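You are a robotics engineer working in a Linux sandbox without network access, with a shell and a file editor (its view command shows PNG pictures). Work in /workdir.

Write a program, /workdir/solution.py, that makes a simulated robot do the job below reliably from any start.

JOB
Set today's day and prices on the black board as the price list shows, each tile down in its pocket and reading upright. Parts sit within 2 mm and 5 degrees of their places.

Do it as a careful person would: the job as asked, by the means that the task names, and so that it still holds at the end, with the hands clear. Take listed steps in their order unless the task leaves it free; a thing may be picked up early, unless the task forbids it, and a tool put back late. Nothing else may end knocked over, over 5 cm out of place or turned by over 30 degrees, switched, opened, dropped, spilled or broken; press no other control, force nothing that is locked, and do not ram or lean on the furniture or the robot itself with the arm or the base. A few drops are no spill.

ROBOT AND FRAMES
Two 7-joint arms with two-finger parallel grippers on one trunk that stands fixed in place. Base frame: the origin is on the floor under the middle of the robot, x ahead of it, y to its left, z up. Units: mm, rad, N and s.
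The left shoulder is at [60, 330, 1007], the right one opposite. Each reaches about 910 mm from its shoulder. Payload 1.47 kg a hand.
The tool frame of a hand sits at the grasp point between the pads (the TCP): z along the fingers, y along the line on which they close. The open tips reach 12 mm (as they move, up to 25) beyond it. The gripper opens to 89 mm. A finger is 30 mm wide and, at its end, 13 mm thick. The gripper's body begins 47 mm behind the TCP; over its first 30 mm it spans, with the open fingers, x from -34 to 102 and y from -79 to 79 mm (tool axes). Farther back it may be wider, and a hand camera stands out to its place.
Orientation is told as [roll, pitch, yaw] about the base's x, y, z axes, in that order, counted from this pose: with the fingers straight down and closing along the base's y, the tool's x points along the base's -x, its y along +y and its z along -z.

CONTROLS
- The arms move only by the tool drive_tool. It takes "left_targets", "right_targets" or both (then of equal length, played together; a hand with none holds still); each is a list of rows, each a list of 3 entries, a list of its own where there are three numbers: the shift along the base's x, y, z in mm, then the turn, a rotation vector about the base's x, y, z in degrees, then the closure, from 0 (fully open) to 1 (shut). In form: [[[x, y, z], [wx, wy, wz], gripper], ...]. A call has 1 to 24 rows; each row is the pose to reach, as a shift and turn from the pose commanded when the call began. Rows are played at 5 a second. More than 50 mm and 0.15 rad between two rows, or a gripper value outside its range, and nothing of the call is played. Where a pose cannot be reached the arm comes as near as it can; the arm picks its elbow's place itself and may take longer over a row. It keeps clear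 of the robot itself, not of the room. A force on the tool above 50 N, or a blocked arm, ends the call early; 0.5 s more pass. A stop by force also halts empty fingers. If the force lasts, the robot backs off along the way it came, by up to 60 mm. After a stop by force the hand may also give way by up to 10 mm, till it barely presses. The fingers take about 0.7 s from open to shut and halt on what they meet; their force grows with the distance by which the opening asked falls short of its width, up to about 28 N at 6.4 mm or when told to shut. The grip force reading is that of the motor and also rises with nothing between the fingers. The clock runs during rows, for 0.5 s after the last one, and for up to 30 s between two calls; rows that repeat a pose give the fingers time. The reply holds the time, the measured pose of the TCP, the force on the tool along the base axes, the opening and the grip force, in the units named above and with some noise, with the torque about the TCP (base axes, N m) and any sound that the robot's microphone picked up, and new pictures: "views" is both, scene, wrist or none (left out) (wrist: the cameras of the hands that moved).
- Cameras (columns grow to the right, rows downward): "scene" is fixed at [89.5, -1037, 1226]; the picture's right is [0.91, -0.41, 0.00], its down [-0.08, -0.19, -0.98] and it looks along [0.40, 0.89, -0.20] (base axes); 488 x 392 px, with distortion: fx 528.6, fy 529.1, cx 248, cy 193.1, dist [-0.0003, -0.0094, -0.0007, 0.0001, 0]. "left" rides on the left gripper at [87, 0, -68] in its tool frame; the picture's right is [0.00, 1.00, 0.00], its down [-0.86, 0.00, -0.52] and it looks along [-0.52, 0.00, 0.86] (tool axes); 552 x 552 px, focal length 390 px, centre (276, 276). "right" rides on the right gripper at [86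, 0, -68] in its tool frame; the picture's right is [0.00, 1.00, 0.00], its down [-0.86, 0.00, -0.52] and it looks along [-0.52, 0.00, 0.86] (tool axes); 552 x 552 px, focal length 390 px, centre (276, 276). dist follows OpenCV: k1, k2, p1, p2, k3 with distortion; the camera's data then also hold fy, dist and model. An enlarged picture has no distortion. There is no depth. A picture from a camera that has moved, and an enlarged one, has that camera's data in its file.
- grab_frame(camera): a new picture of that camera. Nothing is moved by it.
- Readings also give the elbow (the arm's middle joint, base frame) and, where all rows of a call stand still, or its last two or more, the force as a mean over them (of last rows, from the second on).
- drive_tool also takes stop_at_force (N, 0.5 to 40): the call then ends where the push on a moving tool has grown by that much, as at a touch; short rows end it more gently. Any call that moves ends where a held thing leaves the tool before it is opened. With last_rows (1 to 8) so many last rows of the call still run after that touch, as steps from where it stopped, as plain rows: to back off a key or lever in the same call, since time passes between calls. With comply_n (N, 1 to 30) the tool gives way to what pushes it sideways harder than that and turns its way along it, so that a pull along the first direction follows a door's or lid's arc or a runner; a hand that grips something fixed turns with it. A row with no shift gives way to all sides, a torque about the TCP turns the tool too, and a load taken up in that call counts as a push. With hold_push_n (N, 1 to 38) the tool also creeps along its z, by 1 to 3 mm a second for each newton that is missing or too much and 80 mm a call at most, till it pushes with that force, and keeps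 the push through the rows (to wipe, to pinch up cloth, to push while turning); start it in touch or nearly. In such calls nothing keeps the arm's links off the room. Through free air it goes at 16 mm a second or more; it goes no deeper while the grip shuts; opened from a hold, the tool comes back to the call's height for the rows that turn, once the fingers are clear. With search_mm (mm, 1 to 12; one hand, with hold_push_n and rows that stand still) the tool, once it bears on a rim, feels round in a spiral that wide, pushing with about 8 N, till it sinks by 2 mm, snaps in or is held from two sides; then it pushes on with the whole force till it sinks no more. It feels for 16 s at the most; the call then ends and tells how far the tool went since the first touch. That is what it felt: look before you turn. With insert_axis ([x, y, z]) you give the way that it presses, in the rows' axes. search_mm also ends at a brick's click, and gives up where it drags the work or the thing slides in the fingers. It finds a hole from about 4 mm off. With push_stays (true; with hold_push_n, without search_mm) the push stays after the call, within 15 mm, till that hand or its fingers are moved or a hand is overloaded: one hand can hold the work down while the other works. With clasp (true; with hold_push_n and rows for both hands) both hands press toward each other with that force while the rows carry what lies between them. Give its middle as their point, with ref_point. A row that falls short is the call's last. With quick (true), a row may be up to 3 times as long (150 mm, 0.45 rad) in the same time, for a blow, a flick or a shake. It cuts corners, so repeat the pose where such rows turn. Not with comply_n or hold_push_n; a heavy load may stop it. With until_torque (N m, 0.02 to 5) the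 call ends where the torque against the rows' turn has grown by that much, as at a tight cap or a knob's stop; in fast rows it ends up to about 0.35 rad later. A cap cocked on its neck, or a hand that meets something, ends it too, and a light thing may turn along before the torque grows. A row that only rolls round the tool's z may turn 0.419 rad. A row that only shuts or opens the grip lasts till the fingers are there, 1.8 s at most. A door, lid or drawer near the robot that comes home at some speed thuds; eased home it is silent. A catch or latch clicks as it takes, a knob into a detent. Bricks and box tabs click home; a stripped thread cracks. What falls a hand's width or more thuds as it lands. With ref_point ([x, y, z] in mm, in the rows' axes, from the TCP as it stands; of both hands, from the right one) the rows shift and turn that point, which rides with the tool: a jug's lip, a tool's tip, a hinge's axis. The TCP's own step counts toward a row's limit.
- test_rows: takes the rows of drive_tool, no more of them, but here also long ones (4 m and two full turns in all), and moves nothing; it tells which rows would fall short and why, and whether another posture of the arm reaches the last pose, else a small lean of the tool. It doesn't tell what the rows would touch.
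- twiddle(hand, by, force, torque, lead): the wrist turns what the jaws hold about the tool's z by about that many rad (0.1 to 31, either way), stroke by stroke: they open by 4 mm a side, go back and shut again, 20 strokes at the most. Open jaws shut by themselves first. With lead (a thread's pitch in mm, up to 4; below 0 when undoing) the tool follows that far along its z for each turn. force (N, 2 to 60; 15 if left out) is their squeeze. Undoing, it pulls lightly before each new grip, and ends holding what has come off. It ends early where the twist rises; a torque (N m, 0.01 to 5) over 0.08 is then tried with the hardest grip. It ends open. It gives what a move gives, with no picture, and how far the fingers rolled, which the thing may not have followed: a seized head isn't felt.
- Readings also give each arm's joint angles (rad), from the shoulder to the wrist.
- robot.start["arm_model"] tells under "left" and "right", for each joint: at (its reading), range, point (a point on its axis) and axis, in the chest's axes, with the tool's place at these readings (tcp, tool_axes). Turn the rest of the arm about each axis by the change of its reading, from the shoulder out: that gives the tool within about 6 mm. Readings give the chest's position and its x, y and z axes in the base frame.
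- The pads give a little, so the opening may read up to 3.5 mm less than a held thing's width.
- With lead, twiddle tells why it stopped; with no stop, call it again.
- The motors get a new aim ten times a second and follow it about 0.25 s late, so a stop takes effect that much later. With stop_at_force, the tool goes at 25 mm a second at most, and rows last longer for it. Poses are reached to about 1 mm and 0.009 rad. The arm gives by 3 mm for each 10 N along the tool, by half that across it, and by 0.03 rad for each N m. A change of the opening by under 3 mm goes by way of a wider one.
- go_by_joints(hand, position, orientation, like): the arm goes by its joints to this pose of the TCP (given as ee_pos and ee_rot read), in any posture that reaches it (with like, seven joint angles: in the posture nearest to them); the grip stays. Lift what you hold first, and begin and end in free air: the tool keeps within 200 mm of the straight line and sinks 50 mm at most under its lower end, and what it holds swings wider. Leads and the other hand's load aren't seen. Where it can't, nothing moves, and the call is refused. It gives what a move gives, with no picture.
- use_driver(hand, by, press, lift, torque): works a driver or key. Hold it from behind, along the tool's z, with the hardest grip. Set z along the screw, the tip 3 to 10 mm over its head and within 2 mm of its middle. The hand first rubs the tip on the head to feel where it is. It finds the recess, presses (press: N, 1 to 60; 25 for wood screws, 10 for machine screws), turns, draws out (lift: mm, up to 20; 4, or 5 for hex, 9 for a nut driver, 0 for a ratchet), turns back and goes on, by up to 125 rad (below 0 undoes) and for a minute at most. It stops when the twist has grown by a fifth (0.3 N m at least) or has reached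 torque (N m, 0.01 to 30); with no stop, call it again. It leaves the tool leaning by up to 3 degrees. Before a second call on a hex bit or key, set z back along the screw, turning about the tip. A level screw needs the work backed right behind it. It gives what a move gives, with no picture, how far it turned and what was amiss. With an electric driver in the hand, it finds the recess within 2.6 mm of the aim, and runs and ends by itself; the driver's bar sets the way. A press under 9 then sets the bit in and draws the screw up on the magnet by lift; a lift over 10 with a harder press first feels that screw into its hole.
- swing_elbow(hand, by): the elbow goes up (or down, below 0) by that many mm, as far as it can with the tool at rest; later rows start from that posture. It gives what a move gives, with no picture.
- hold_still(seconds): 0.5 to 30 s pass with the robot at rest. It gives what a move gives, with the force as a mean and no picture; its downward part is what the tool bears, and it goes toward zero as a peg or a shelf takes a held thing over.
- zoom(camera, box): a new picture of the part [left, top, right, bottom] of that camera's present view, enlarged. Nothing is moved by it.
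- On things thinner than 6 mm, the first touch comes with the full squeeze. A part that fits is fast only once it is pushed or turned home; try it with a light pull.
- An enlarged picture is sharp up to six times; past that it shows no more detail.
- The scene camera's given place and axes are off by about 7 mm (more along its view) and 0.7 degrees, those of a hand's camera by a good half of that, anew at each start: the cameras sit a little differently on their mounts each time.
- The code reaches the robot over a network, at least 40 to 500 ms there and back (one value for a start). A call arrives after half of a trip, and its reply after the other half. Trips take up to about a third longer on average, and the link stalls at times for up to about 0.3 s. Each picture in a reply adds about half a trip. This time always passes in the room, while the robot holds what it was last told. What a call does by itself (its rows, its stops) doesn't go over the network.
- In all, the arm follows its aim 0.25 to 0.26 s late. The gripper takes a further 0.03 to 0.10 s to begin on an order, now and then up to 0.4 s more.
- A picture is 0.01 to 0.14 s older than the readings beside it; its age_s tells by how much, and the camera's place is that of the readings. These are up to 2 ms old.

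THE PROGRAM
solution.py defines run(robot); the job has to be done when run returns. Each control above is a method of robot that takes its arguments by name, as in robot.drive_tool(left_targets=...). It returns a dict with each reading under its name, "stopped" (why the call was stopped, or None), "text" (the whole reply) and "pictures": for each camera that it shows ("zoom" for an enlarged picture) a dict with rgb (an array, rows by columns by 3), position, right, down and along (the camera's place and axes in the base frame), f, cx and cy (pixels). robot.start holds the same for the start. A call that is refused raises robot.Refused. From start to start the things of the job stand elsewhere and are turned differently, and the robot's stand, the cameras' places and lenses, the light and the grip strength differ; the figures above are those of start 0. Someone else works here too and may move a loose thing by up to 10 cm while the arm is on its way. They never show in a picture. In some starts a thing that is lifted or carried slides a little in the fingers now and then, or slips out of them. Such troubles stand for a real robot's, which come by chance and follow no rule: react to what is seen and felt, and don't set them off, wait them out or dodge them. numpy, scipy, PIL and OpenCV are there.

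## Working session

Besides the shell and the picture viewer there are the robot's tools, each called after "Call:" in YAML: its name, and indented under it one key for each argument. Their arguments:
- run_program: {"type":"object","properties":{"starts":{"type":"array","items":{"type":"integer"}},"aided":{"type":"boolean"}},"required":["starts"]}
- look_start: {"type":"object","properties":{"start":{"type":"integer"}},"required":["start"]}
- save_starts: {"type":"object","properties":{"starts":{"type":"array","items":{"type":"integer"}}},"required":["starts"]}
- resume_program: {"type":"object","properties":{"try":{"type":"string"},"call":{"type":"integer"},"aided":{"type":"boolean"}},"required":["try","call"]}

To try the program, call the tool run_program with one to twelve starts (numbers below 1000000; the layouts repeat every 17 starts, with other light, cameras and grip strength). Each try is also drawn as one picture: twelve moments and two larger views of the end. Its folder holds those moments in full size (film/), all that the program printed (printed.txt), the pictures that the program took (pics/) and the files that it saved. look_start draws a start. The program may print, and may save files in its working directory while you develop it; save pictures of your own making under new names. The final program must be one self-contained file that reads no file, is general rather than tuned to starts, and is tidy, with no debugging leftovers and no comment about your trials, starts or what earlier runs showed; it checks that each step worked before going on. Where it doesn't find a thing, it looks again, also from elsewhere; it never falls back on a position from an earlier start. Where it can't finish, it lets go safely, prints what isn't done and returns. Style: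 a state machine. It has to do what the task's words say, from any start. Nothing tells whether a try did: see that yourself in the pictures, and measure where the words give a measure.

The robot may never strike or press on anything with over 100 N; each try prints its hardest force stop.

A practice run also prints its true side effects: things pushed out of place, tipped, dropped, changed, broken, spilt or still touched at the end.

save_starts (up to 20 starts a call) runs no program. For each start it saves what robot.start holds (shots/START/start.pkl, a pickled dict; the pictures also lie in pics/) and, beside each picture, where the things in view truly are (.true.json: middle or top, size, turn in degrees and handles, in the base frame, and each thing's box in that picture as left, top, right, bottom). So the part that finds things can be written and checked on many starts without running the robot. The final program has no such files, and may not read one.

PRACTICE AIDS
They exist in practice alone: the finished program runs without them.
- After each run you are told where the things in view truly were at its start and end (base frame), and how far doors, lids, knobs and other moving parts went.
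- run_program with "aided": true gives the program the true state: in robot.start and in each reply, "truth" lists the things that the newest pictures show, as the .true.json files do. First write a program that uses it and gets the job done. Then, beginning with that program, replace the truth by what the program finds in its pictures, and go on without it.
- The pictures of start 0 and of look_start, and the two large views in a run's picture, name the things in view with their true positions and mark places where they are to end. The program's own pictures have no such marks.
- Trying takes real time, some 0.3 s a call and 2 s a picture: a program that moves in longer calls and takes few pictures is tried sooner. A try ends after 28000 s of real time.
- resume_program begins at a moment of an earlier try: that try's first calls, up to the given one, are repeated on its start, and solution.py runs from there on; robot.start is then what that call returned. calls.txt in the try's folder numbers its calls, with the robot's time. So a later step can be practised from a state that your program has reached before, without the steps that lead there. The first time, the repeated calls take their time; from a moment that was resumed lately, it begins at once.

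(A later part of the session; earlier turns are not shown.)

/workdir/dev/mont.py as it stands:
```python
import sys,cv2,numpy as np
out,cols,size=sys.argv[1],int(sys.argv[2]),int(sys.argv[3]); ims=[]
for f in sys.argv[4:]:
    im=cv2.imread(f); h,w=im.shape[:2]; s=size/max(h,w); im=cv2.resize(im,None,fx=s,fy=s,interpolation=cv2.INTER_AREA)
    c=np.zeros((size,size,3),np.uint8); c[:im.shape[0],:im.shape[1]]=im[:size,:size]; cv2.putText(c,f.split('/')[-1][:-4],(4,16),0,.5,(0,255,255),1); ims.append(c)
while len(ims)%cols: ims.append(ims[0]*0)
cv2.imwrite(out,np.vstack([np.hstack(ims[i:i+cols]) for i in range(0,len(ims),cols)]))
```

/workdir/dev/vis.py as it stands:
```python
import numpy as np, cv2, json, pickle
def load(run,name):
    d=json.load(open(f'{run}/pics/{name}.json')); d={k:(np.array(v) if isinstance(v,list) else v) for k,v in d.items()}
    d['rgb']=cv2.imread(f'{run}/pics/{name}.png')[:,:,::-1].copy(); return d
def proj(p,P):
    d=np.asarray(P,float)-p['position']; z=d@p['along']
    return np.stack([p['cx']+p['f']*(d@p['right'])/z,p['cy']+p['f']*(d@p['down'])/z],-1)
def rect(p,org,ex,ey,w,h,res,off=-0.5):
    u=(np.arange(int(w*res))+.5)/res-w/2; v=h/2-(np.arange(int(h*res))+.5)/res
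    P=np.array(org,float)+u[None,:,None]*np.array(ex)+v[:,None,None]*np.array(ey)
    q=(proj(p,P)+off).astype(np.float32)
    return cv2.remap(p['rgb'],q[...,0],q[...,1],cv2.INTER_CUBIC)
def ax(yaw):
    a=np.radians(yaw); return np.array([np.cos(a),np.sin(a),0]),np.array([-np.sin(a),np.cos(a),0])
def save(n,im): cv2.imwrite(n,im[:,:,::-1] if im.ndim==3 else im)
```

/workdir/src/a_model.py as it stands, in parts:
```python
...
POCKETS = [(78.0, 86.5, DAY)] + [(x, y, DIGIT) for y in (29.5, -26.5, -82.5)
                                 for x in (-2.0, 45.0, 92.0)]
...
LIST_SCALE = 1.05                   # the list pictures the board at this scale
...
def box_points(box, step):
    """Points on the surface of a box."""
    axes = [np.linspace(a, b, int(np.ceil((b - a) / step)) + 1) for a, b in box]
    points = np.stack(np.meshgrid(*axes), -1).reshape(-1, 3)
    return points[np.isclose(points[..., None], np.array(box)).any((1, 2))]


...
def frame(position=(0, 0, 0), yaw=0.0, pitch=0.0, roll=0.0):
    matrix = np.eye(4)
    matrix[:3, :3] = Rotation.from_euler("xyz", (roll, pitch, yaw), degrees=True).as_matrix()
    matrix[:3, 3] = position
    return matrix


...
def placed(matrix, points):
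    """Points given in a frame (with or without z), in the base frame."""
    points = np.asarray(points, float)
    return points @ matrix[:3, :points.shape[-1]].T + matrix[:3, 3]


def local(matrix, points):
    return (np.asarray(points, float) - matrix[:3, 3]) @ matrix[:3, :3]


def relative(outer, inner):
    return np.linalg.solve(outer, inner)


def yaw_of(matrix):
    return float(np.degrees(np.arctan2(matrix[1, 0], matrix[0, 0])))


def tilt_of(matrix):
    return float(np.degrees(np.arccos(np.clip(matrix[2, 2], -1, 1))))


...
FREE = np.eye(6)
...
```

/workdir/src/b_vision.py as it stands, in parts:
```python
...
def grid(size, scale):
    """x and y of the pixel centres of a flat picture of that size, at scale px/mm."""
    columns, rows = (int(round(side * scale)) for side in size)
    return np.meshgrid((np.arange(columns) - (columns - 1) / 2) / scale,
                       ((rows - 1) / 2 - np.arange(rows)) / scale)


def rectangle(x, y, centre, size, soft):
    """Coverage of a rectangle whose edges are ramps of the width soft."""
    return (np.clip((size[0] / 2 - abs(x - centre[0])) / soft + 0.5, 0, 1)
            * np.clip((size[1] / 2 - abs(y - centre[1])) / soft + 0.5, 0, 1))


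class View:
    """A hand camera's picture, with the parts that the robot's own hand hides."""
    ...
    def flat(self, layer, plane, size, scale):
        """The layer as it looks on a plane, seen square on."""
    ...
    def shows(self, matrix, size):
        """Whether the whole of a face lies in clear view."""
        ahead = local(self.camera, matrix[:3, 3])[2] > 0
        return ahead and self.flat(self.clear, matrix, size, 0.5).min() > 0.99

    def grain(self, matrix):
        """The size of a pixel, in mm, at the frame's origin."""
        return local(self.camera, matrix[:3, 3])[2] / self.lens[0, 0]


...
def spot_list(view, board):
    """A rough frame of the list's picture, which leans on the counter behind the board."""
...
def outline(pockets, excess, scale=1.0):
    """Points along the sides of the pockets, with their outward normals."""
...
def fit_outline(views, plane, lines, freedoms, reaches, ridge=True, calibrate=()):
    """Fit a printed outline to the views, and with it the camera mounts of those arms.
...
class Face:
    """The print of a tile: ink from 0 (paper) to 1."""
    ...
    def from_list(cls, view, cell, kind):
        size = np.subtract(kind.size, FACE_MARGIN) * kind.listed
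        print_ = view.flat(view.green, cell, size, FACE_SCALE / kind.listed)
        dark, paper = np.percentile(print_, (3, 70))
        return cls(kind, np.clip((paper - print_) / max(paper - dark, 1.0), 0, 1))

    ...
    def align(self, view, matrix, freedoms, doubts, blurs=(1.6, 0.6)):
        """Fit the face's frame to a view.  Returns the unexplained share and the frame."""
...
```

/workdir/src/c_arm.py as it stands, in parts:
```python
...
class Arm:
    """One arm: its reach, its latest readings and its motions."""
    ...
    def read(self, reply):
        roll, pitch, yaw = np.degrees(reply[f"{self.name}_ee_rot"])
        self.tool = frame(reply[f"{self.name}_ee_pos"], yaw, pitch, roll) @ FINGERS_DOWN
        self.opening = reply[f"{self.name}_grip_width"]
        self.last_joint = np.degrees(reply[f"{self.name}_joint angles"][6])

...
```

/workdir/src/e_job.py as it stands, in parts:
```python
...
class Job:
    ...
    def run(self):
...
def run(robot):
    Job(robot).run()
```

View /workdir/dev/m.png

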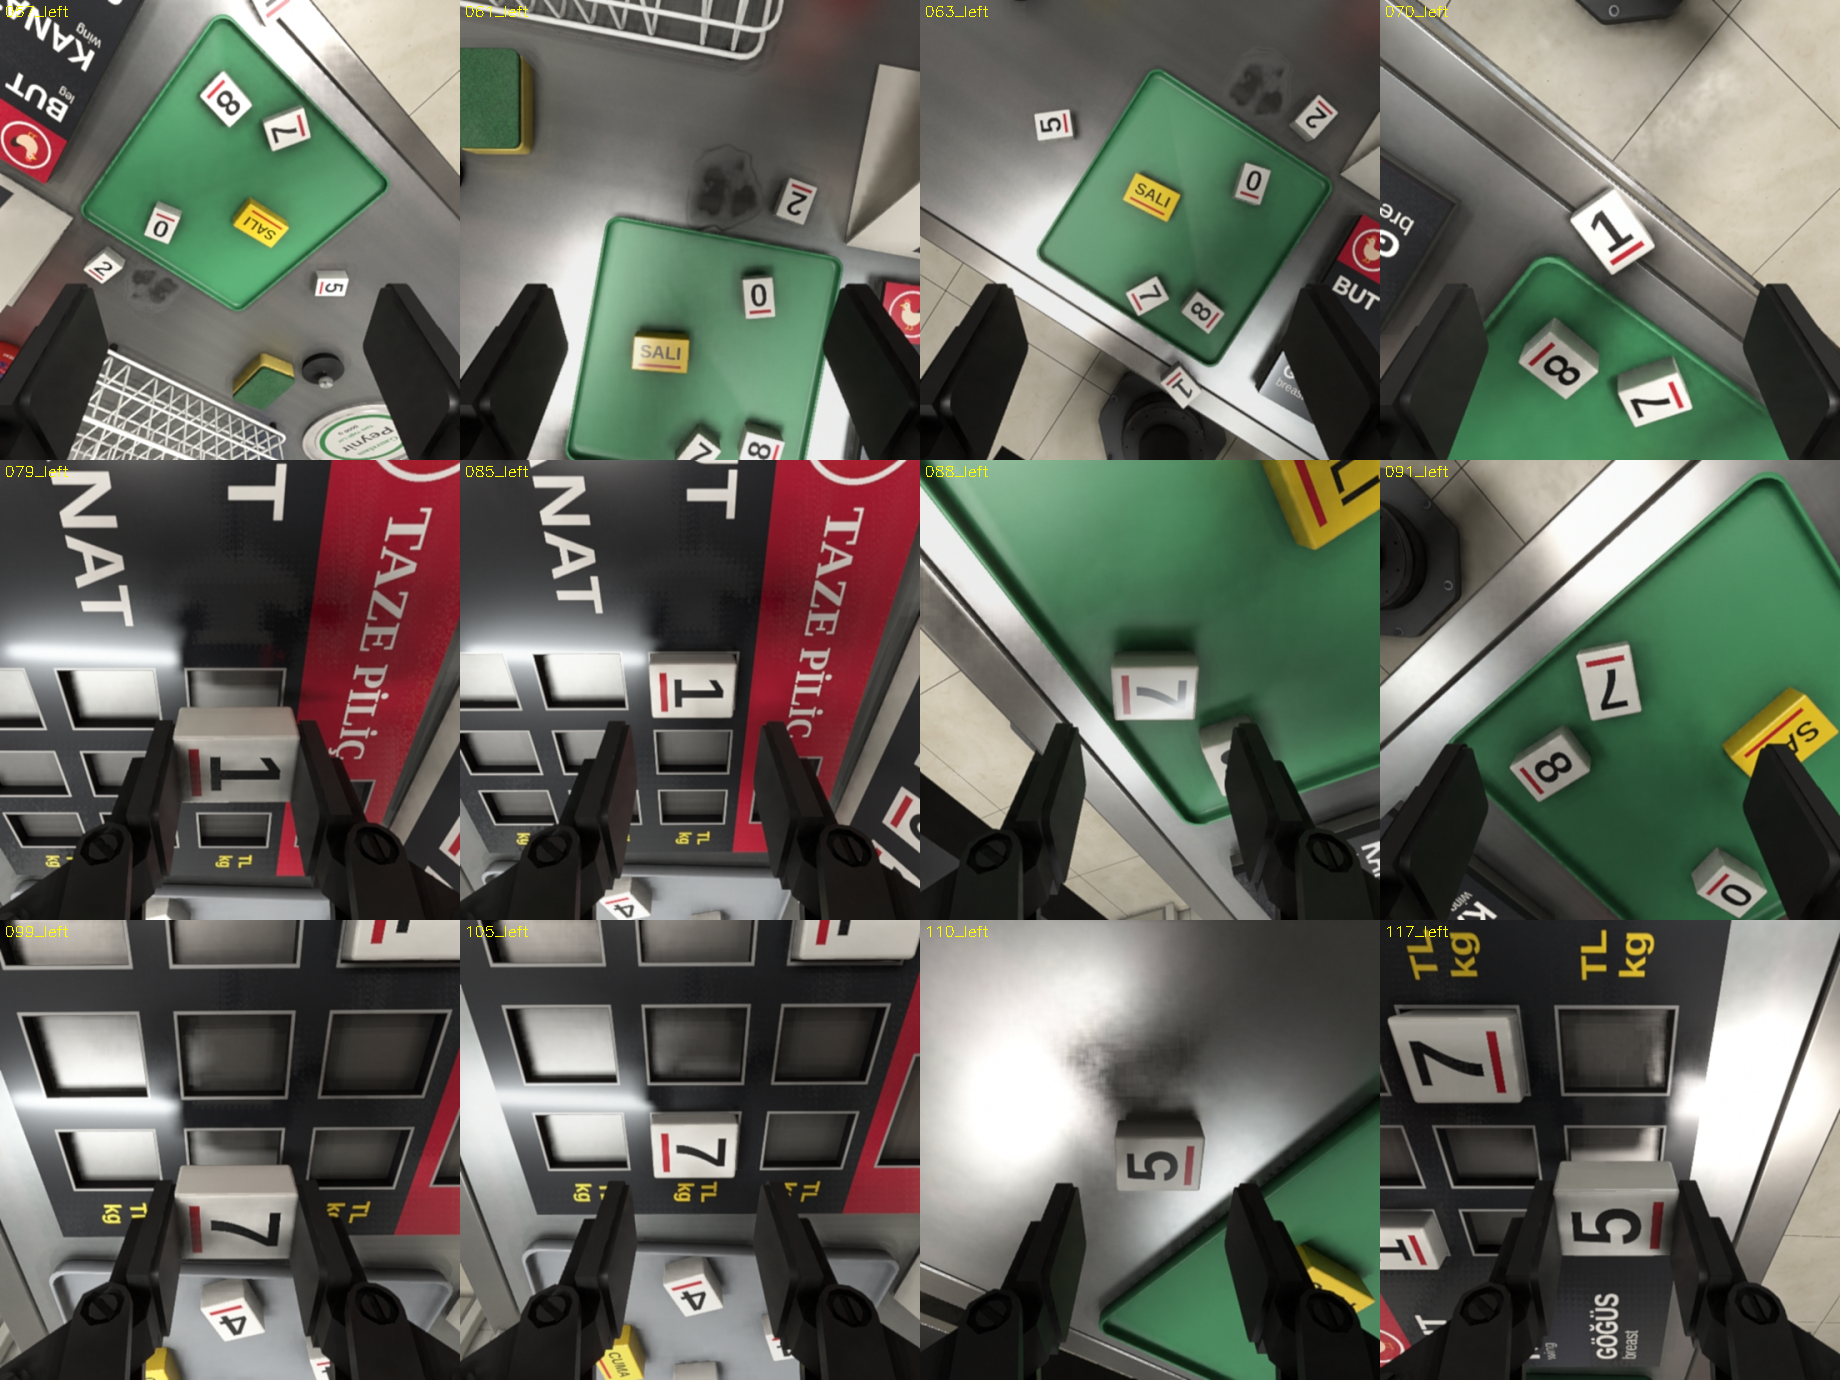

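```bash
cd /workdir/dev; cat > lg.py <<'EOF'
"""offline access to a logged run"""
import sys,json,glob,pickle,time
import numpy as np, cv2
for f in ('a_model','b_vision','c_arm','d_room','e_job'): exec(compile(open(f'/workdir/src/{f}.py').read(),f,'exec'))
from vis import save
np.set_printoptions(suppress=True,linewidth=200,precision=2)
def desc(m): return f"({m[0,3]:.1f} {m[1,3]:.1f} {m[2,3]:.1f} y{yaw_of(m):.1f} t{tilt_of(m):.1f})"
def dbg(*a): pass
def dbg_tiles(*a): pass
def loadlog(run):
    if not run.startswith('/'): run=glob.glob(f'/workdir/runs/{run}*')[0]
    log=pickle.load(open(run+'/log.pkl','rb'))
    for _,_,r in log:
        for p in r.get('pictures',{}).values(): p['rgb']=cv2.imdecode(p['rgb'],cv2.IMREAD_UNCHANGED)
    return log
class Fake:
    class Refused(Exception): pass
    def __init__(s,log): s.start=log[0][2]
class L:
    def __init__(s,run,mounts=None):
        s.log=loadlog(run); s.arms={n:Arm(Fake(s.log),n) for n in('left','right')}
        if mounts is not None:
            for a,m in zip(s.arms.values(),mounts): a.mount=np.array(m,float)
    def view(s,i):
        n,kw,r=s.log[i]; hand=kw['camera']; arm=s.arms[hand]
        for j in range(i,-1,-1):
            if hand+'_ee_pos' in s.log[j][2]: arm.read(s.log[j][2]); break
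        p=list(r['pictures'].values())[0]
        v=View(p,arm); v.rgb=p['rgb']; return v
    def pics(s): return [i for i,(n,kw,r) in enumerate(s.log) if n in('grab_frame','zoom')]
EOF
cat > t1.py <<'EOF'
from lg import *
l=L('007',[[-2.03,4.12,5.09,-.13,.11,.07],[1.69,1.91,-2.38,.81,-.11,.33]])
print([(i,l.log[i][0]) for i in l.pics()][:30])
print(l.log[59][2].keys(), l.log[59][2]['text'])
board=frame((645.6,113.4,859.6),-87.3)
v=l.view(9); z=l.view(10)
sheet,share,c=fit_outline([v],spot_list(v,board),outline(POCKETS,0.8,LIST_SCALE),FREE,(8,5,2.5),ridge=False)
sheet,share,c=fit_outline([z],sheet,outline(POCKETS,0.8,LIST_SCALE),FREE,(2.5,1.5),ridge=False)
print(desc(sheet),share)
faces=[Face.from_list(z,sheet@frame((LIST_SCALE*x,LIST_SCALE*y,0)),k) for x,y,k in POCKETS]
pickle.dump((sheet,[f.ink for f in faces]),open('f7.pkl','wb'))
save('m.png',z.rgb)
EOF
python3 t1.py
```

```text
[(3, 'grab_frame'), (4, 'zoom'), (6, 'grab_frame'), (7, 'zoom'), (9, 'grab_frame'), (10, 'zoom'), (12, 'grab_frame'), (14, 'grab_frame'), (16, 'grab_frame'), (18, 'grab_frame'), (20, 'grab_frame'), (23, 'grab_frame'), (25, 'grab_frame'), (27, 'grab_frame'), (29, 'grab_frame'), (31, 'grab_frame'), (33, 'grab_frame'), (36, 'grab_frame'), (38, 'grab_frame'), (43, 'grab_frame'), (46, 'grab_frame'), (48, 'grab_frame'), (51, 'grab_frame'), (53, 'grab_frame'), (60, 'grab_frame'), (65, 'grab_frame'), (68, 'grab_frame'), (70, 'grab_frame'), (77, 'grab_frame'), (82, 'grab_frame')]
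dict_keys(['stopped', 'text', 'time', 'left_ee_pos', 'left_ee_rot', 'left_ft_force', 'left_torque', 'left_grip_width', 'left_grasp_force', 'left_joint angles', 'left_elbow', 'right_ee_pos', 'right_ee_rot', 'right_ft_force', 'right_torque', 'right_grip_width', 'right_grasp_force', 'right_joint angles', 'right_elbow', "left joints allow a turn about the tool's z of", 'chest position', 'chest axes', 'truth', 'pictures']) time: 152.8
left_ee_pos: [674.9, 117.1, 916.4]
left_ee_rot: [-0.004, 0.0, -1.522]
left_ft_force: [0.0, -1.0, -0.3]
left_torque: [-0.05, -0.01, -0.03]
left_grip_width: 39.9
left_grasp_force: 28.0
left_joint angles: [2.948, -0.885, -2.218, 1.176, -0.677, 1.386, 2.274]
left_elbow: [308.7, 338.4, 1170.8]
right_ee_pos: [389.6, -499.3, 1077.3]
right_ee_rot: [0.0, 0.0, 3.038]
right_ft_force: [0.6, 0.0, -0.8]
right_torque: [0.0, -0.02, -0.02]
right_grip_width: 88.7
right_grasp_force: 0.0
right_joint angles: [0.546, -0.564, -0.763, 2.072, -0.379, 1.503, -0.005]
right_elbow: [-26.5, -423.7, 1272.0]
left joints allow a turn about the tool's z of: [5.411, -0.873]
chest position: [-0.2, -0.1, 1006.9]
chest axes: [[1.0, -0.0001, 0.0001], [0.0001, 1.0, 0.0], [-0.0001, 0.0, 1.0]]
(853.2 90.0 963.4 y-90.2 t60.1) 1.0
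```

View /workdir/dev/m.png

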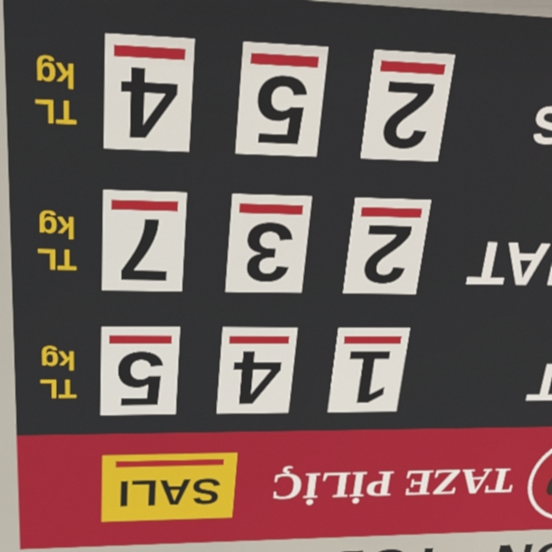

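```bash
cd /workdir/dev; cat > t2.py <<'EOF'
from lg import *
l=L('007',[[-2.03,4.12,5.09,-.13,.11,.07],[1.69,1.91,-2.38,.81,-.11,.33]])
print(l.log[65][2]['truth'])
print(l.log[60][2]['truth'])
EOF
python3 t2.py | cut -c1-1800
```

```text
[{'name': 'black price board', 'centre': [646.0, 113.0, 849.0], 'size': [280.0, 235.0, 19.0], 'yaw': -87.0, 'tilt': 0, 'foot_top_z': [840.0, 859.0]}, {'name': 'tuesday tile', 'centre': [643.0, 470.0, 853.0], 'size': [56.0, 34.0, 18.0], 'yaw': -84.0, 'tilt': 0, 'foot_top_z': [844.0, 862.0]}, {'name': 'number one tile', 'centre': [675.0, 117.0, 861.0], 'size': [30.0, 40.0, 18.0], 'yaw': -87.0, 'tilt': 0, 'foot_top_z': [852.0, 870.0]}, {'name': 'number four tile', 'centre': [708.0, -162.0, 853.0], 'size': [30.0, 40.0, 18.0], 'yaw': -160.0, 'tilt': 0, 'foot_top_z': [844.0, 862.0]}, {'name': 'number five tile', 'centre': [482.0, -203.0, 849.0], 'size': [30.0, 40.0, 18.0], 'yaw': -100.0, 'tilt': 0, 'foot_top_z': [840.0, 858.0]}, {'name': 'number two tile', 'centre': [820.0, 363.0, 849.0], 'size': [30.0, 40.0, 18.0], 'yaw': 80.0, 'tilt': 0, 'foot_top_z': [840.0, 858.0]}, {'name': 'number three tile', 'centre': [702.0, -292.0, 853.0], 'size': [30.0, 40.0, 18.0], 'yaw': -82.0, 'tilt': 0, 'foot_top_z': [844.0, 862.0]}, {'name': 'number seven tile', 'centre': [547.0, 414.0, 853.0], 'size': [30.0, 40.0, 18.0], 'yaw': -119.0, 'tilt': 0, 'foot_top_z': [844.0, 862.0]}, {'name': 'number two tile', 'centre': [880.0, -185.0, 849.0], 'size': [30.0, 40.0, 18.0], 'yaw': -9.0, 'tilt': 0, 'foot_top_z': [840.0, 858.0]}, {'name': 'number five tile', 'centre': [652.0, 606.0, 849.0], 'size': [30.0, 40.0, 18.0], 'yaw': 40.0, 'tilt': 0, 'foot_top_z': [840.0, 858.0]}, {'name': 'number four tile', 'centre': [630.0, -102.0, 853.0], 'size': [30.0, 40.0, 18.0], 'yaw':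 -155.0, 'tilt': 0, 'foot_top_z': [844.0, 862.0]}, {'name': 'price list', 'centre': [882.0, 90.0, 973.0], 'size': [420.0, 193.0, 265.0], 'yaw': -90.0, 'tilt': 0, 'foot_top_z': [840.0, 1105.0]}, {'name': 'number eight tile', 'centre': [565.0
[{'name': 'black price board', 'centre': [646.0, 113.0, 849.0], 'size': [280.0, 235.0, 19.0], 'yaw': -87.0, 'tilt': 0, 'foot_top_z': [840.0, 859.0]}, {'name': 'tuesday tile', 'centre': [643.0, 470.0, 853.0], 'size': [56.0, 34.0, 18.0], 'yaw': -84.0, 'tilt': 0, 'foot_top_z': [844.0, 862.0]}, {'name': 'number one tile', 'centre': [675.0, 118.0, 896.0], 'size': [30.0, 40.0, 18.0], 'yaw': -87.0, 'tilt': 0, 'foot_top_z': [887.0, 905.0]}, {'name': 'number four tile', 'centre': [708.0, -162.0, 853.0], 'size': [30.0, 40.0, 18.0], 'yaw': -160.0, 'tilt': 0, 'foot_top_z': [844.0, 862.0]}, {'name': 'number five tile', 'centre': [482.0, -203.0, 849.0], 'size': [30.0, 40.0, 18.0], 'yaw': -100.0, 'tilt': 0, 'foot_top_z': [840.0, 858.0]}, {'name': 'number two tile', 'centre': [820.0, 363.0, 849.0], 'size': [30.0, 40.0, 18.0], 'yaw': 80.0, 'tilt': 0, 'foot_top_z': [840.0, 858.0]}, {'name': 'number three tile', 'centre': [702.0, -292.0, 853.0], 'size': [30.0, 40.0, 18.0], 'yaw': -82.0, 'tilt': 0, 'foot_top_z': [844.0, 862.0]}, {'name': 'number seven tile', 'centre': [547.0, 414.0, 853.0], 'size': [30.0, 40.0, 18.0], 'yaw': -119.0, 'tilt': 0, 'foot_top_z': [844.0, 862.0]}, {'name': 'number two tile', 'centre': [880.0, -185.0, 849.0], 'size': [30.0, 40.0, 18.0], 'yaw': -9.0, 'tilt': 0, 'foot_top_z': [840.0, 858.0]}, {'name': 'number five tile', 'centre': [652.0, 606.0, 849.0], 'size': [30.0, 40.0, 18.0], 'yaw': 40.0, 'tilt': 0, 'foot_top_z': [840.0, 858.0]}, {'name': 'number four tile', 'centre': [630.0, -102.0, 853.0], 'size': [30.0, 40.0, 18.0], 'yaw':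 -155.0, 'tilt': 0, 'foot_top_z': [844.0, 862.0]}, {'name': 'price list', 'centre': [882.0, 90.0, 973.0], 'size': [420.0, 193.0, 265.0], 'yaw': -90.0, 'tilt': 0, 'foot_top_z': [840.0, 1105.0]}, {'name': 'number eight tile', 'centre': [565.0
```

```bash
cd /workdir/dev; cat > t3.py <<'EOF'
from lg import *
l=L('007',[[-2.03,4.12,5.09,-.13,.11,.07],[1.69,1.91,-2.38,.81,-.11,.33]])
board=frame((645.6,113.4,859.6),-87.3)
sheet,inks=pickle.load(open('f7.pkl','rb'))
z=l.view(10); z.arm.mount=np.zeros(6); m0=np.array([-2.03,4.12,5.09,-.13,.11,.07])
S=8
def rgbflat(v,m,size,s): return np.dstack([v.flat(v.rgb[...,c].astype(np.float32),m,size,s) for c in range(3)]).clip(0,255).astype(np.uint8)
def marks(im,kind):
    h,w=im.shape[:2]
    def P(x,y): return (int(round(w/2+x*S-.5)),int(round(h/2-y*S-.5)))
    a,b=kind.size; cv2.rectangle(im,P(-a/2,b/2),P(a/2,-b/2),(0,255,0),1)
    L_,t,y=kind.bar; cv2.rectangle(im,P(-L_/2,y+t/2),P(L_/2,y-t/2),(0,255,255),1)
    return im
top=[];bot=[]
for pk in (1,6,8,0):
    x,y,k=POCKETS[pk]
    im=rgbflat(z,sheet@frame((LIST_SCALE*x,LIST_SCALE*y,0)),np.array((k.size[0]+6,46))*k.listed,S/k.listed)
    top.append(marks(np.ascontiguousarray(im),k))
z.arm.mount=m0
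for pk,i in ((1,65),(6,82),(8,98),(0,119)):
    x,y,k=POCKETS[pk]; v=l.view(i)
    im=rgbflat(v,board@frame((x,y,11)),np.array((k.size[0]+6,46)),S)
    bot.append(marks(np.ascontiguousarray(im),k))
save('m.png',np.vstack([np.hstack(top),np.hstack(bot)]))
EOF
python3 t3.py
```

```text
(no output)
```

View /workdir/dev/m.png

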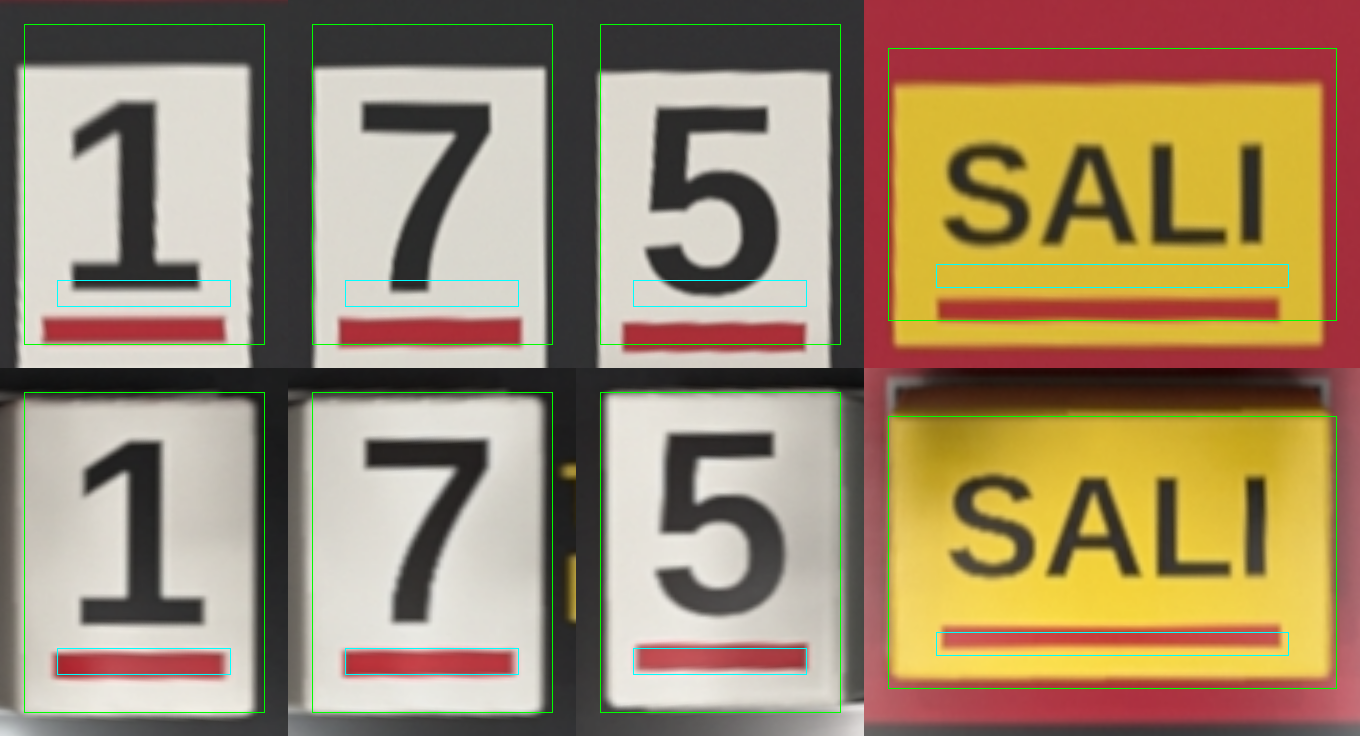

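```bash
cd /workdir/dev; cat > t4.py <<'EOF'
from lg import *
l=L('007',[[-2.03,4.12,5.09,-.13,.11,.07],[1.69,1.91,-2.38,.81,-.11,.33]])
sheet,inks=pickle.load(open('f7.pkl','rb'))
z=l.view(10)
NAMES={'tuesday tile':0,'number one tile':1,'number four tile':2,'number five tile':3,'number two tile':4,'number three tile':5,'number seven tile':6}
S=6
def moments(ink,x,y):
    m=ink.sum(); cx=(ink*x).sum()/m; cy=(ink*y).sum()/m
    return m/S/S,cx,cy,np.sqrt((ink*(x-cx)**2).sum()/m),np.sqrt((ink*(y-cy)**2).sum()/m)
def meas(v,m,kind,sc=1.0):
    size=np.subtract(kind.size,3.6)*sc
    g=v.flat(v.green,m,size,S); r=v.flat(v.red,m,size,S); x,y=grid(size,S)
    red=r>(np.percentile(r,99)+np.median(r))/2
    rows=np.nonzero(red.sum(1)>red.sum(1).max()/2)[0]
    if len(rows)<3: return None
    split=y[rows[0],0]+1.3
    paper=cv2.GaussianBlur(cv2.dilate(cv2.GaussianBlur(g,(0,0),2),np.ones((41,41))),(0,0),10)
    out=[]
    for mask in (y>split,y<split):
        q=g/paper; dark=np.percentile(q[mask],3); ink=(q<(dark+0.97)/2)*mask*1.0
        n,lab,st,_=cv2.connectedComponentsWithStats(ink.astype(np.uint8))
        for j in range(1,n):
            if st[j,4]<8*S*S: ink[lab==j]=0
        if ink.sum()==0: return None
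        out.append(moments(ink,x,y))
    return np.array(out)
ref={}
for pk,(x,y,k) in enumerate(POCKETS):
    ref[pk]=meas(z,sheet@frame((LIST_SCALE*x,LIST_SCALE*y,0)),k,1.05)
    a,b=ref[pk]; print('list',pk,a,'bar',b[1:3],b[3:]*12**.5)
res={}
for i in l.pics():
    if i<33: continue
    v=l.view(i)
    for t in l.log[i][2]['truth']:
        if t['name'] in NAMES and t['tilt']==0 and t['foot_top_z'][1] in (858,862,870,877):
            pk=NAMES[t['name']]; k=POCKETS[pk][2]
            m=frame((*t['centre'][:2],t['foot_top_z'][1]+0.5),t['yaw'])
            if v.shows(m,k.size) and v.grain(m)<0.62:
                o=meas(v,m,k)
                if o is not None: res.setdefault(pk,[]).append(o)
for pk in sorted(res):
    o=np.array(res[pk]); a,b=np.median(o,0); ra=ref[pk][0]
    print(pk,len(o),'letter scale',ra[3]/a[3],ra[4]/a[4],'cen',a[1:3],'list cen',ra[1:3],'letter-bar',np.median(o[:,0,1:3]-o[:,1,1:3],0),'bar',b[1:3],b[3:]*12**.5)
EOF
python3 t4.py
```

```text
list 0 [238.44  -1.05   2.36  13.24   4.08] bar [ -0.01 -13.03] [47.02  2.89]
list 1 [195.39  -0.39   1.92   3.56   8.53] bar [ -0.25 -15.28] [25.08  3.38]
list 2 [231.     0.78   2.94   4.77   6.74] bar [  0.06 -15.25] [25.04  3.32]
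list 3 [244.61  -0.35   3.47   5.09   7.86] bar [  0.22 -15.22] [24.97  3.6 ]
list 4 [230.94  -0.35   2.75   4.68   8.57] bar [ -0.13 -15.33] [25.1   3.74]
list 5 [225.56   0.73   3.15   4.64   8.13] bar [  0.05 -15.32] [25.13  3.73]
list 6 [176.53   0.07   6.35   3.98   8.16] bar [  0.11 -15.33] [25.07  3.74]
list 7 [234.44  -0.37   2.72   4.69   8.58] bar [ -0.1  -15.38] [25.14  3.81]
list 8 [252.14  -0.44   3.52   5.08   7.91] bar [  0.   -15.37] [25.19  3.82]
list 9 [239.22   0.92   2.93   4.79   6.75] bar [  0.12 -15.36] [25.14  3.82]
0 9 letter scale 1.1108331754972403 1.109128534027038 cen [-1.92  1.42] list cen [-1.05  2.36] letter-bar [-0.78 13.36] bar [ -0.93 -11.98] [41.65  2.48]
1 16 letter scale 1.1541354332595963 1.1318838413563221 cen [-0.26  1.09] list cen [-0.39  1.92] letter-bar [ 0.   15.28] bar [ -0.25 -14.23] [21.11  3.06]
2 27 letter scale 1.1443387368753597 1.1456362846793096 cen [0.26 2.02] list cen [0.78 2.94] letter-bar [ 0.98 16.26] bar [ -0.6  -14.39] [20.95  3.09]
3 24 letter scale 1.14641127683542 1.12837801559501 cen [-0.56  2.84] list cen [-0.35  3.47] letter-bar [-0.15 16.8 ] bar [ -0.47 -13.96] [21.21  3.13]
4 12 letter scale 1.1297670174745231 1.1340548918963005 cen [-0.29  2.02] list cen [-0.35  2.75] letter-bar [ 0.07 15.94] bar [ -0.35 -13.89] [21.12  3.14]
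5 3 letter scale 1.1222850321718534 1.1350301944992833 cen [-0.12  2.45] list cen [0.73 3.15] letter-bar [ 0.76 16.45] bar [ -0.88 -14.01] [21.16  3.21]
6 14 letter scale 1.1340635644746633 1.1366605792074078 cen [-0.5   4.81] list cen [0.07 6.35] letter-bar [ 0.21 19.26] bar [ -0.7  -14.39] [21.26  3.15]
```

```bash
cd /workdir/dev; ls ../shots/0 ../shots/0/pics; cat > t5.py <<'EOF'
import json,glob,numpy as np
exec(open('/workdir/src/a_model.py').read())
np.set_printoptions(suppress=True,precision=0,linewidth=200)
LAY={}
for s in range(17):
    things={}
    for f in glob.glob(f'/workdir/shots/{s}/pics/*.true.json'):
        d=json.load(open(f)); d=d if isinstance(d,list) else d.get('things',d)
        for t in d: things[(t['name'],tuple(t['centre']))]=t
    T=list(things.values()); LAY[s]=T
    trays=[t for t in T if 'tray' in t['name']]; b=[t for t in T if 'board' in t['name']][0]
    out=[]
    tiles=[t for t in T if 'tile' in t['name']]
    for t in tiles:
        if any(w in t['name'] for w in('zero','six','eight','friday')): continue
        m=frame(t['centre'],t['yaw']); P=placed(m,box_points(((-t['size'][0]/2,t['size'][0]/2),(-t['size'][1]/2,t['size'][1]/2),(0,1)),3))
        g=[]
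        for o in trays+[b]:
            q=(abs(local(frame(o['centre'],o['yaw']),P)[:,:2])-np.array(o['size'][:2])/2).max(1)
            g.append(q.min() if q.min()>0 else q.max())
        gt=min((abs(local(frame(o['centre'],o['yaw']),P)[:,:2])-np.array(o['size'][:2])/2).max(1).min() for o in tiles if o is not t)
        tr=min(g[:-1],key=abs)
        out.append(f"{t['name'].split()[-2][:3]}({t['centre'][0]:.0f},{t['centre'][1]:.0f})r{tr:.0f}"+(f"b{g[-1]:.0f}" if g[-1]<30 else '')+(f"t{gt:.0f}" if gt<25 else ''))
    print(s,len(tiles),'B',b['centre'][:2],' '.join(out))
import pickle; pickle.dump(LAY,open('lay.pkl','wb'))
print({t['name'] for T in LAY.values() for t in T})
EOF
python3 t5.py
```

```text
../shots/0:
pics
start.pkl

../shots/0/pics:
000_left.json
000_left.png
000_left.true.json
000_right.json
000_right.png
000_right.true.json
000_scene.json
000_scene.png
000_scene.true.json
0 13 B [646.0, 113.0] tue(643,470)r510 one(479,324)r371 fou(708,-162)r-43 fiv(482,-203)r8 two(820,363)r415 thr(702,-292)r-10 sev(547,414)r461t19 two(880,-185)r90 fiv(652,606)r651 fou(630,-102)r-8Traceback (most recent call last):
  File "/workdir/dev/t5.py", line 22, in <module>
    tr=min(g[:-1],key=abs)
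ValueError: min() iterable argument is empty
```

```bash
cd /workdir/dev; cat > t6.py <<'EOF'
from lg import *
l=L('007',[[-2.03,4.12,5.09,-.13,.11,.07],[1.69,1.91,-2.38,.81,-.11,.33]])
def rgbflat(v,m,size,s): return np.dstack([v.flat(v.rgb[...,c].astype(np.float32),m,size,s) for c in range(3)]).clip(0,255).astype(np.uint8)
tr=[t for t in l.log[33][2]['truth']+l.log[43][2]['truth'] if 'tray' in t['name']]; print(tr)
ims=[]
for i in (33,36,38,43,46,48):
    v=l.view(i); ims.append(rgbflat(v,frame((642,-195 if i<40 else 425,852),-90),(460,460),1.3))
save('m.png',np.vstack([np.hstack(ims[:3]),np.hstack(ims[3:])]))
EOF
python3 t6.py
```

```text
[{'name': 'grey parts tray', 'centre': [642.0, -195.0, 846.0], 'size': [250.0, 260.0, 12.0], 'yaw': -90.0, 'tilt': 0, 'foot_top_z': [840.0, 852.0]}, {'name': 'green parts tray', 'centre': [642.0, 425.0, 846.0], 'size': [250.0, 260.0, 12.0], 'yaw': -90.0, 'tilt': 0, 'foot_top_z': [840.0, 852.0]}, {'name': 'green parts tray', 'centre': [642.0, 425.0, 846.0], 'size': [250.0, 260.0, 12.0], 'yaw': -90.0, 'tilt': 0, 'foot_top_z': [840.0, 852.0]}]
```

View /workdir/dev/m.png

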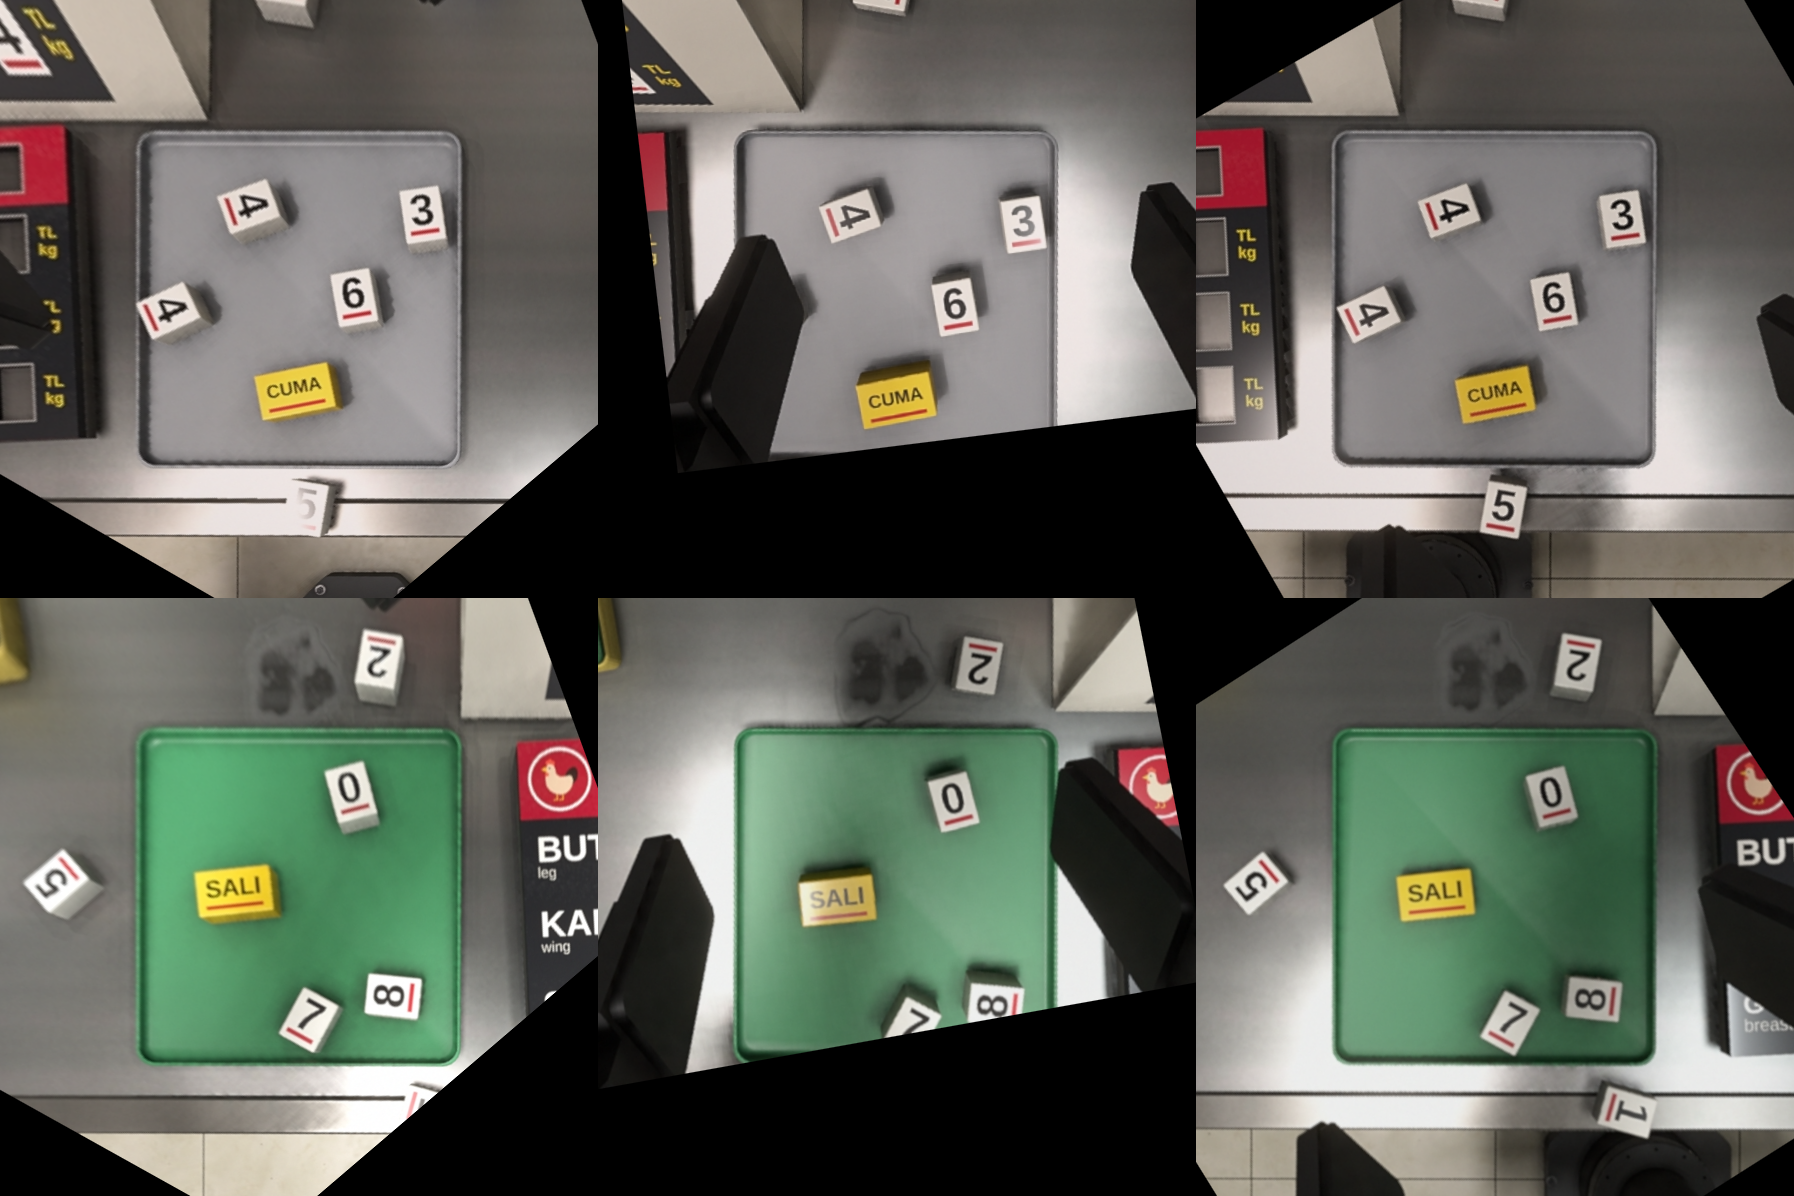

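```bash
cd /workdir; sed -i 's/^DIGIT = Kind.*/DIGIT = Kind((30.0, 40.0), (21.4, 3.3, -13.55), 1.135)/; s/^DAY = Kind.*/DAY = Kind((56.0, 34.0), (42.2, 2.5, -11.33), 1.11)/' src/a_model.py; cd dev; cat > t7.py <<'EOF'
from lg import *
l=L('007')
board=frame((645.6,113.4,859.6),-87.3)
lines=outline(POCKETS,0.8,LIST_SCALE)
for a in (3,6,9):
    v=l.view(a); z=l.view(a+1)
    sheet,share,c=fit_outline([v],spot_list(v,board),lines,FREE,(8,5,2.5),ridge=False); print(desc(sheet),share,c)
    sheet,share,c=fit_outline([z],sheet,lines,FREE,(2.5,1.5),ridge=False); print('  ',desc(sheet),share,c)
    cells=[(sheet@frame((LIST_SCALE*x,LIST_SCALE*y,0)),k) for x,y,k in POCKETS]
    print([z.shows(c,k.size) for c,k in cells])
faces=[Face.from_list(z,c,k) for c,k in cells]
for a,m in zip(l.arms.values(),[[-2.03,4.12,5.09,-.13,.11,.07],[1.69,1.91,-2.38,.81,-.11,.33]]): a.mount=np.array(m)
NAMES={'tuesday tile':0,'number one tile':1,'number four tile':2,'number five tile':3,'number two tile':4,'number three tile':5,'number seven tile':6}
ims=[]
for i in l.pics():
    v=l.view(i)
    if v.arm.opening>57 or l.log[i-1][2][v.arm.name+'_grasp_force']<20: continue
    t=max((t for t in l.log[i][2]['truth'] if t['name'] in NAMES),key=lambda t:t['centre'][2])
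    m=frame((*t['centre'][:2],t['centre'][2]+9),t['yaw']); f=faces[NAMES[t['name']]]
    mis,fit=f.align(v,m,FREE,(8,8,8,3,3,3))
    print(i,t['name'],t['tilt'],round(mis,3),desc(relative(m,fit)),'below tcp',relative(v.tool,m)[:3,3])
    ims.append(cv2.resize(v.flat(v.green,fit,(36,46),4),(144,184)))
save('m.png',np.hstack(ims).clip(0,255).astype(np.uint8))
EOF
python3 t7.py; python3 mont.py m2.png 4 400 ../runs/007_start0/pics/{004_left,005_zoom,008_left,009_zoom}.png
```

```text
(846.1 89.9 959.8 y-90.2 t60.0) 0.9948453608247423 193
   (846.7 89.9 959.6 y-90.3 t60.0) 1.0 194
[np.False_, np.True_, np.True_, np.True_, np.True_, np.True_, np.True_, np.True_, np.True_, np.True_]
(845.6 89.0 961.2 y-90.1 t59.9) 0.9831460674157303 175
   (846.0 89.0 961.0 y-90.1 t60.1) 0.9887640449438202 176
[np.False_, np.True_, np.False_, np.True_, np.True_, np.True_, np.True_, np.True_, np.True_, np.True_]
(847.0 90.4 959.1 y-90.1 t60.0) 1.0 200
   (847.6 90.4 959.0 y-90.3 t60.0) 1.0 200
[np.True_, np.True_, np.True_, np.True_, np.True_, np.True_, np.True_, np.True_, np.True_, np.True_]
60 number one tile 0 0.248 (1.0 -0.6 -0.2 y-1.1 t1.3) below tcp [ 0.89  0.19 11.4 ]
77 number seven tile 0 0.231 (0.3 -0.3 0.3 y0.4 t1.8) below tcp [ 0.16 -0.42 15.  ]
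92 number five tile 0 0.215 (-0.4 -0.5 0.1 y-1.4 t0.2) below tcp [ 1.61 -0.12 14.  ]
114 tuesday tile 0 0.538 (-0.2 -3.3 -3.0 y-0.1 t1.3) below tcp [-2.08 -0.3  16.43]
132 number four tile 0 0.235 (-1.3 -5.6 -4.1 y1.2 t3.0) below tcp [ 1.42  0.33 16.21]
150 number four tile 1 0.313 (-0.8 -5.1 -6.2 y1.6 t4.5) below tcp [-0.93 -0.15 17.35]
178 number five tile 1 0.206 (-0.7 -0.2 0.2 y-0.6 t1.2) below tcp [-0.12  0.14 20.12]
192 number five tile 1 0.171 (-0.8 -0.6 0.1 y-0.6 t1.2) below tcp [ 0.79  0.2  15.58]
206 number two tile 0 0.123 (-0.9 0.7 -0.7 y-0.0 t0.4) below tcp [-6.89  0.3  16.84]
224 number two tile 0 0.231 (-0.1 -5.7 -4.2 y-2.1 t3.5) below tcp [-0.4  -0.62 14.5 ]
250 number five tile 0 0.181 (-1.1 -0.2 0.5 y-0.4 t0.8) below tcp [ 2.36  0.34 14.8 ]
290 number five tile 0 0.256 (0.2 -0.2 -0.1 y0.1 t0.3) below tcp [ 0.85 -0.31 13.6 ]
306 number seven tile 0 0.137 (-0.1 -4.2 -3.3 y-0.6 t2.1) below tcp [ 2.21 -0.2  13.82]
322 number three tile 1 0.217 (-0.3 -1.0 -0.1 y0.1 t0.8) below tcp [-7.51  0.   18.06]
```

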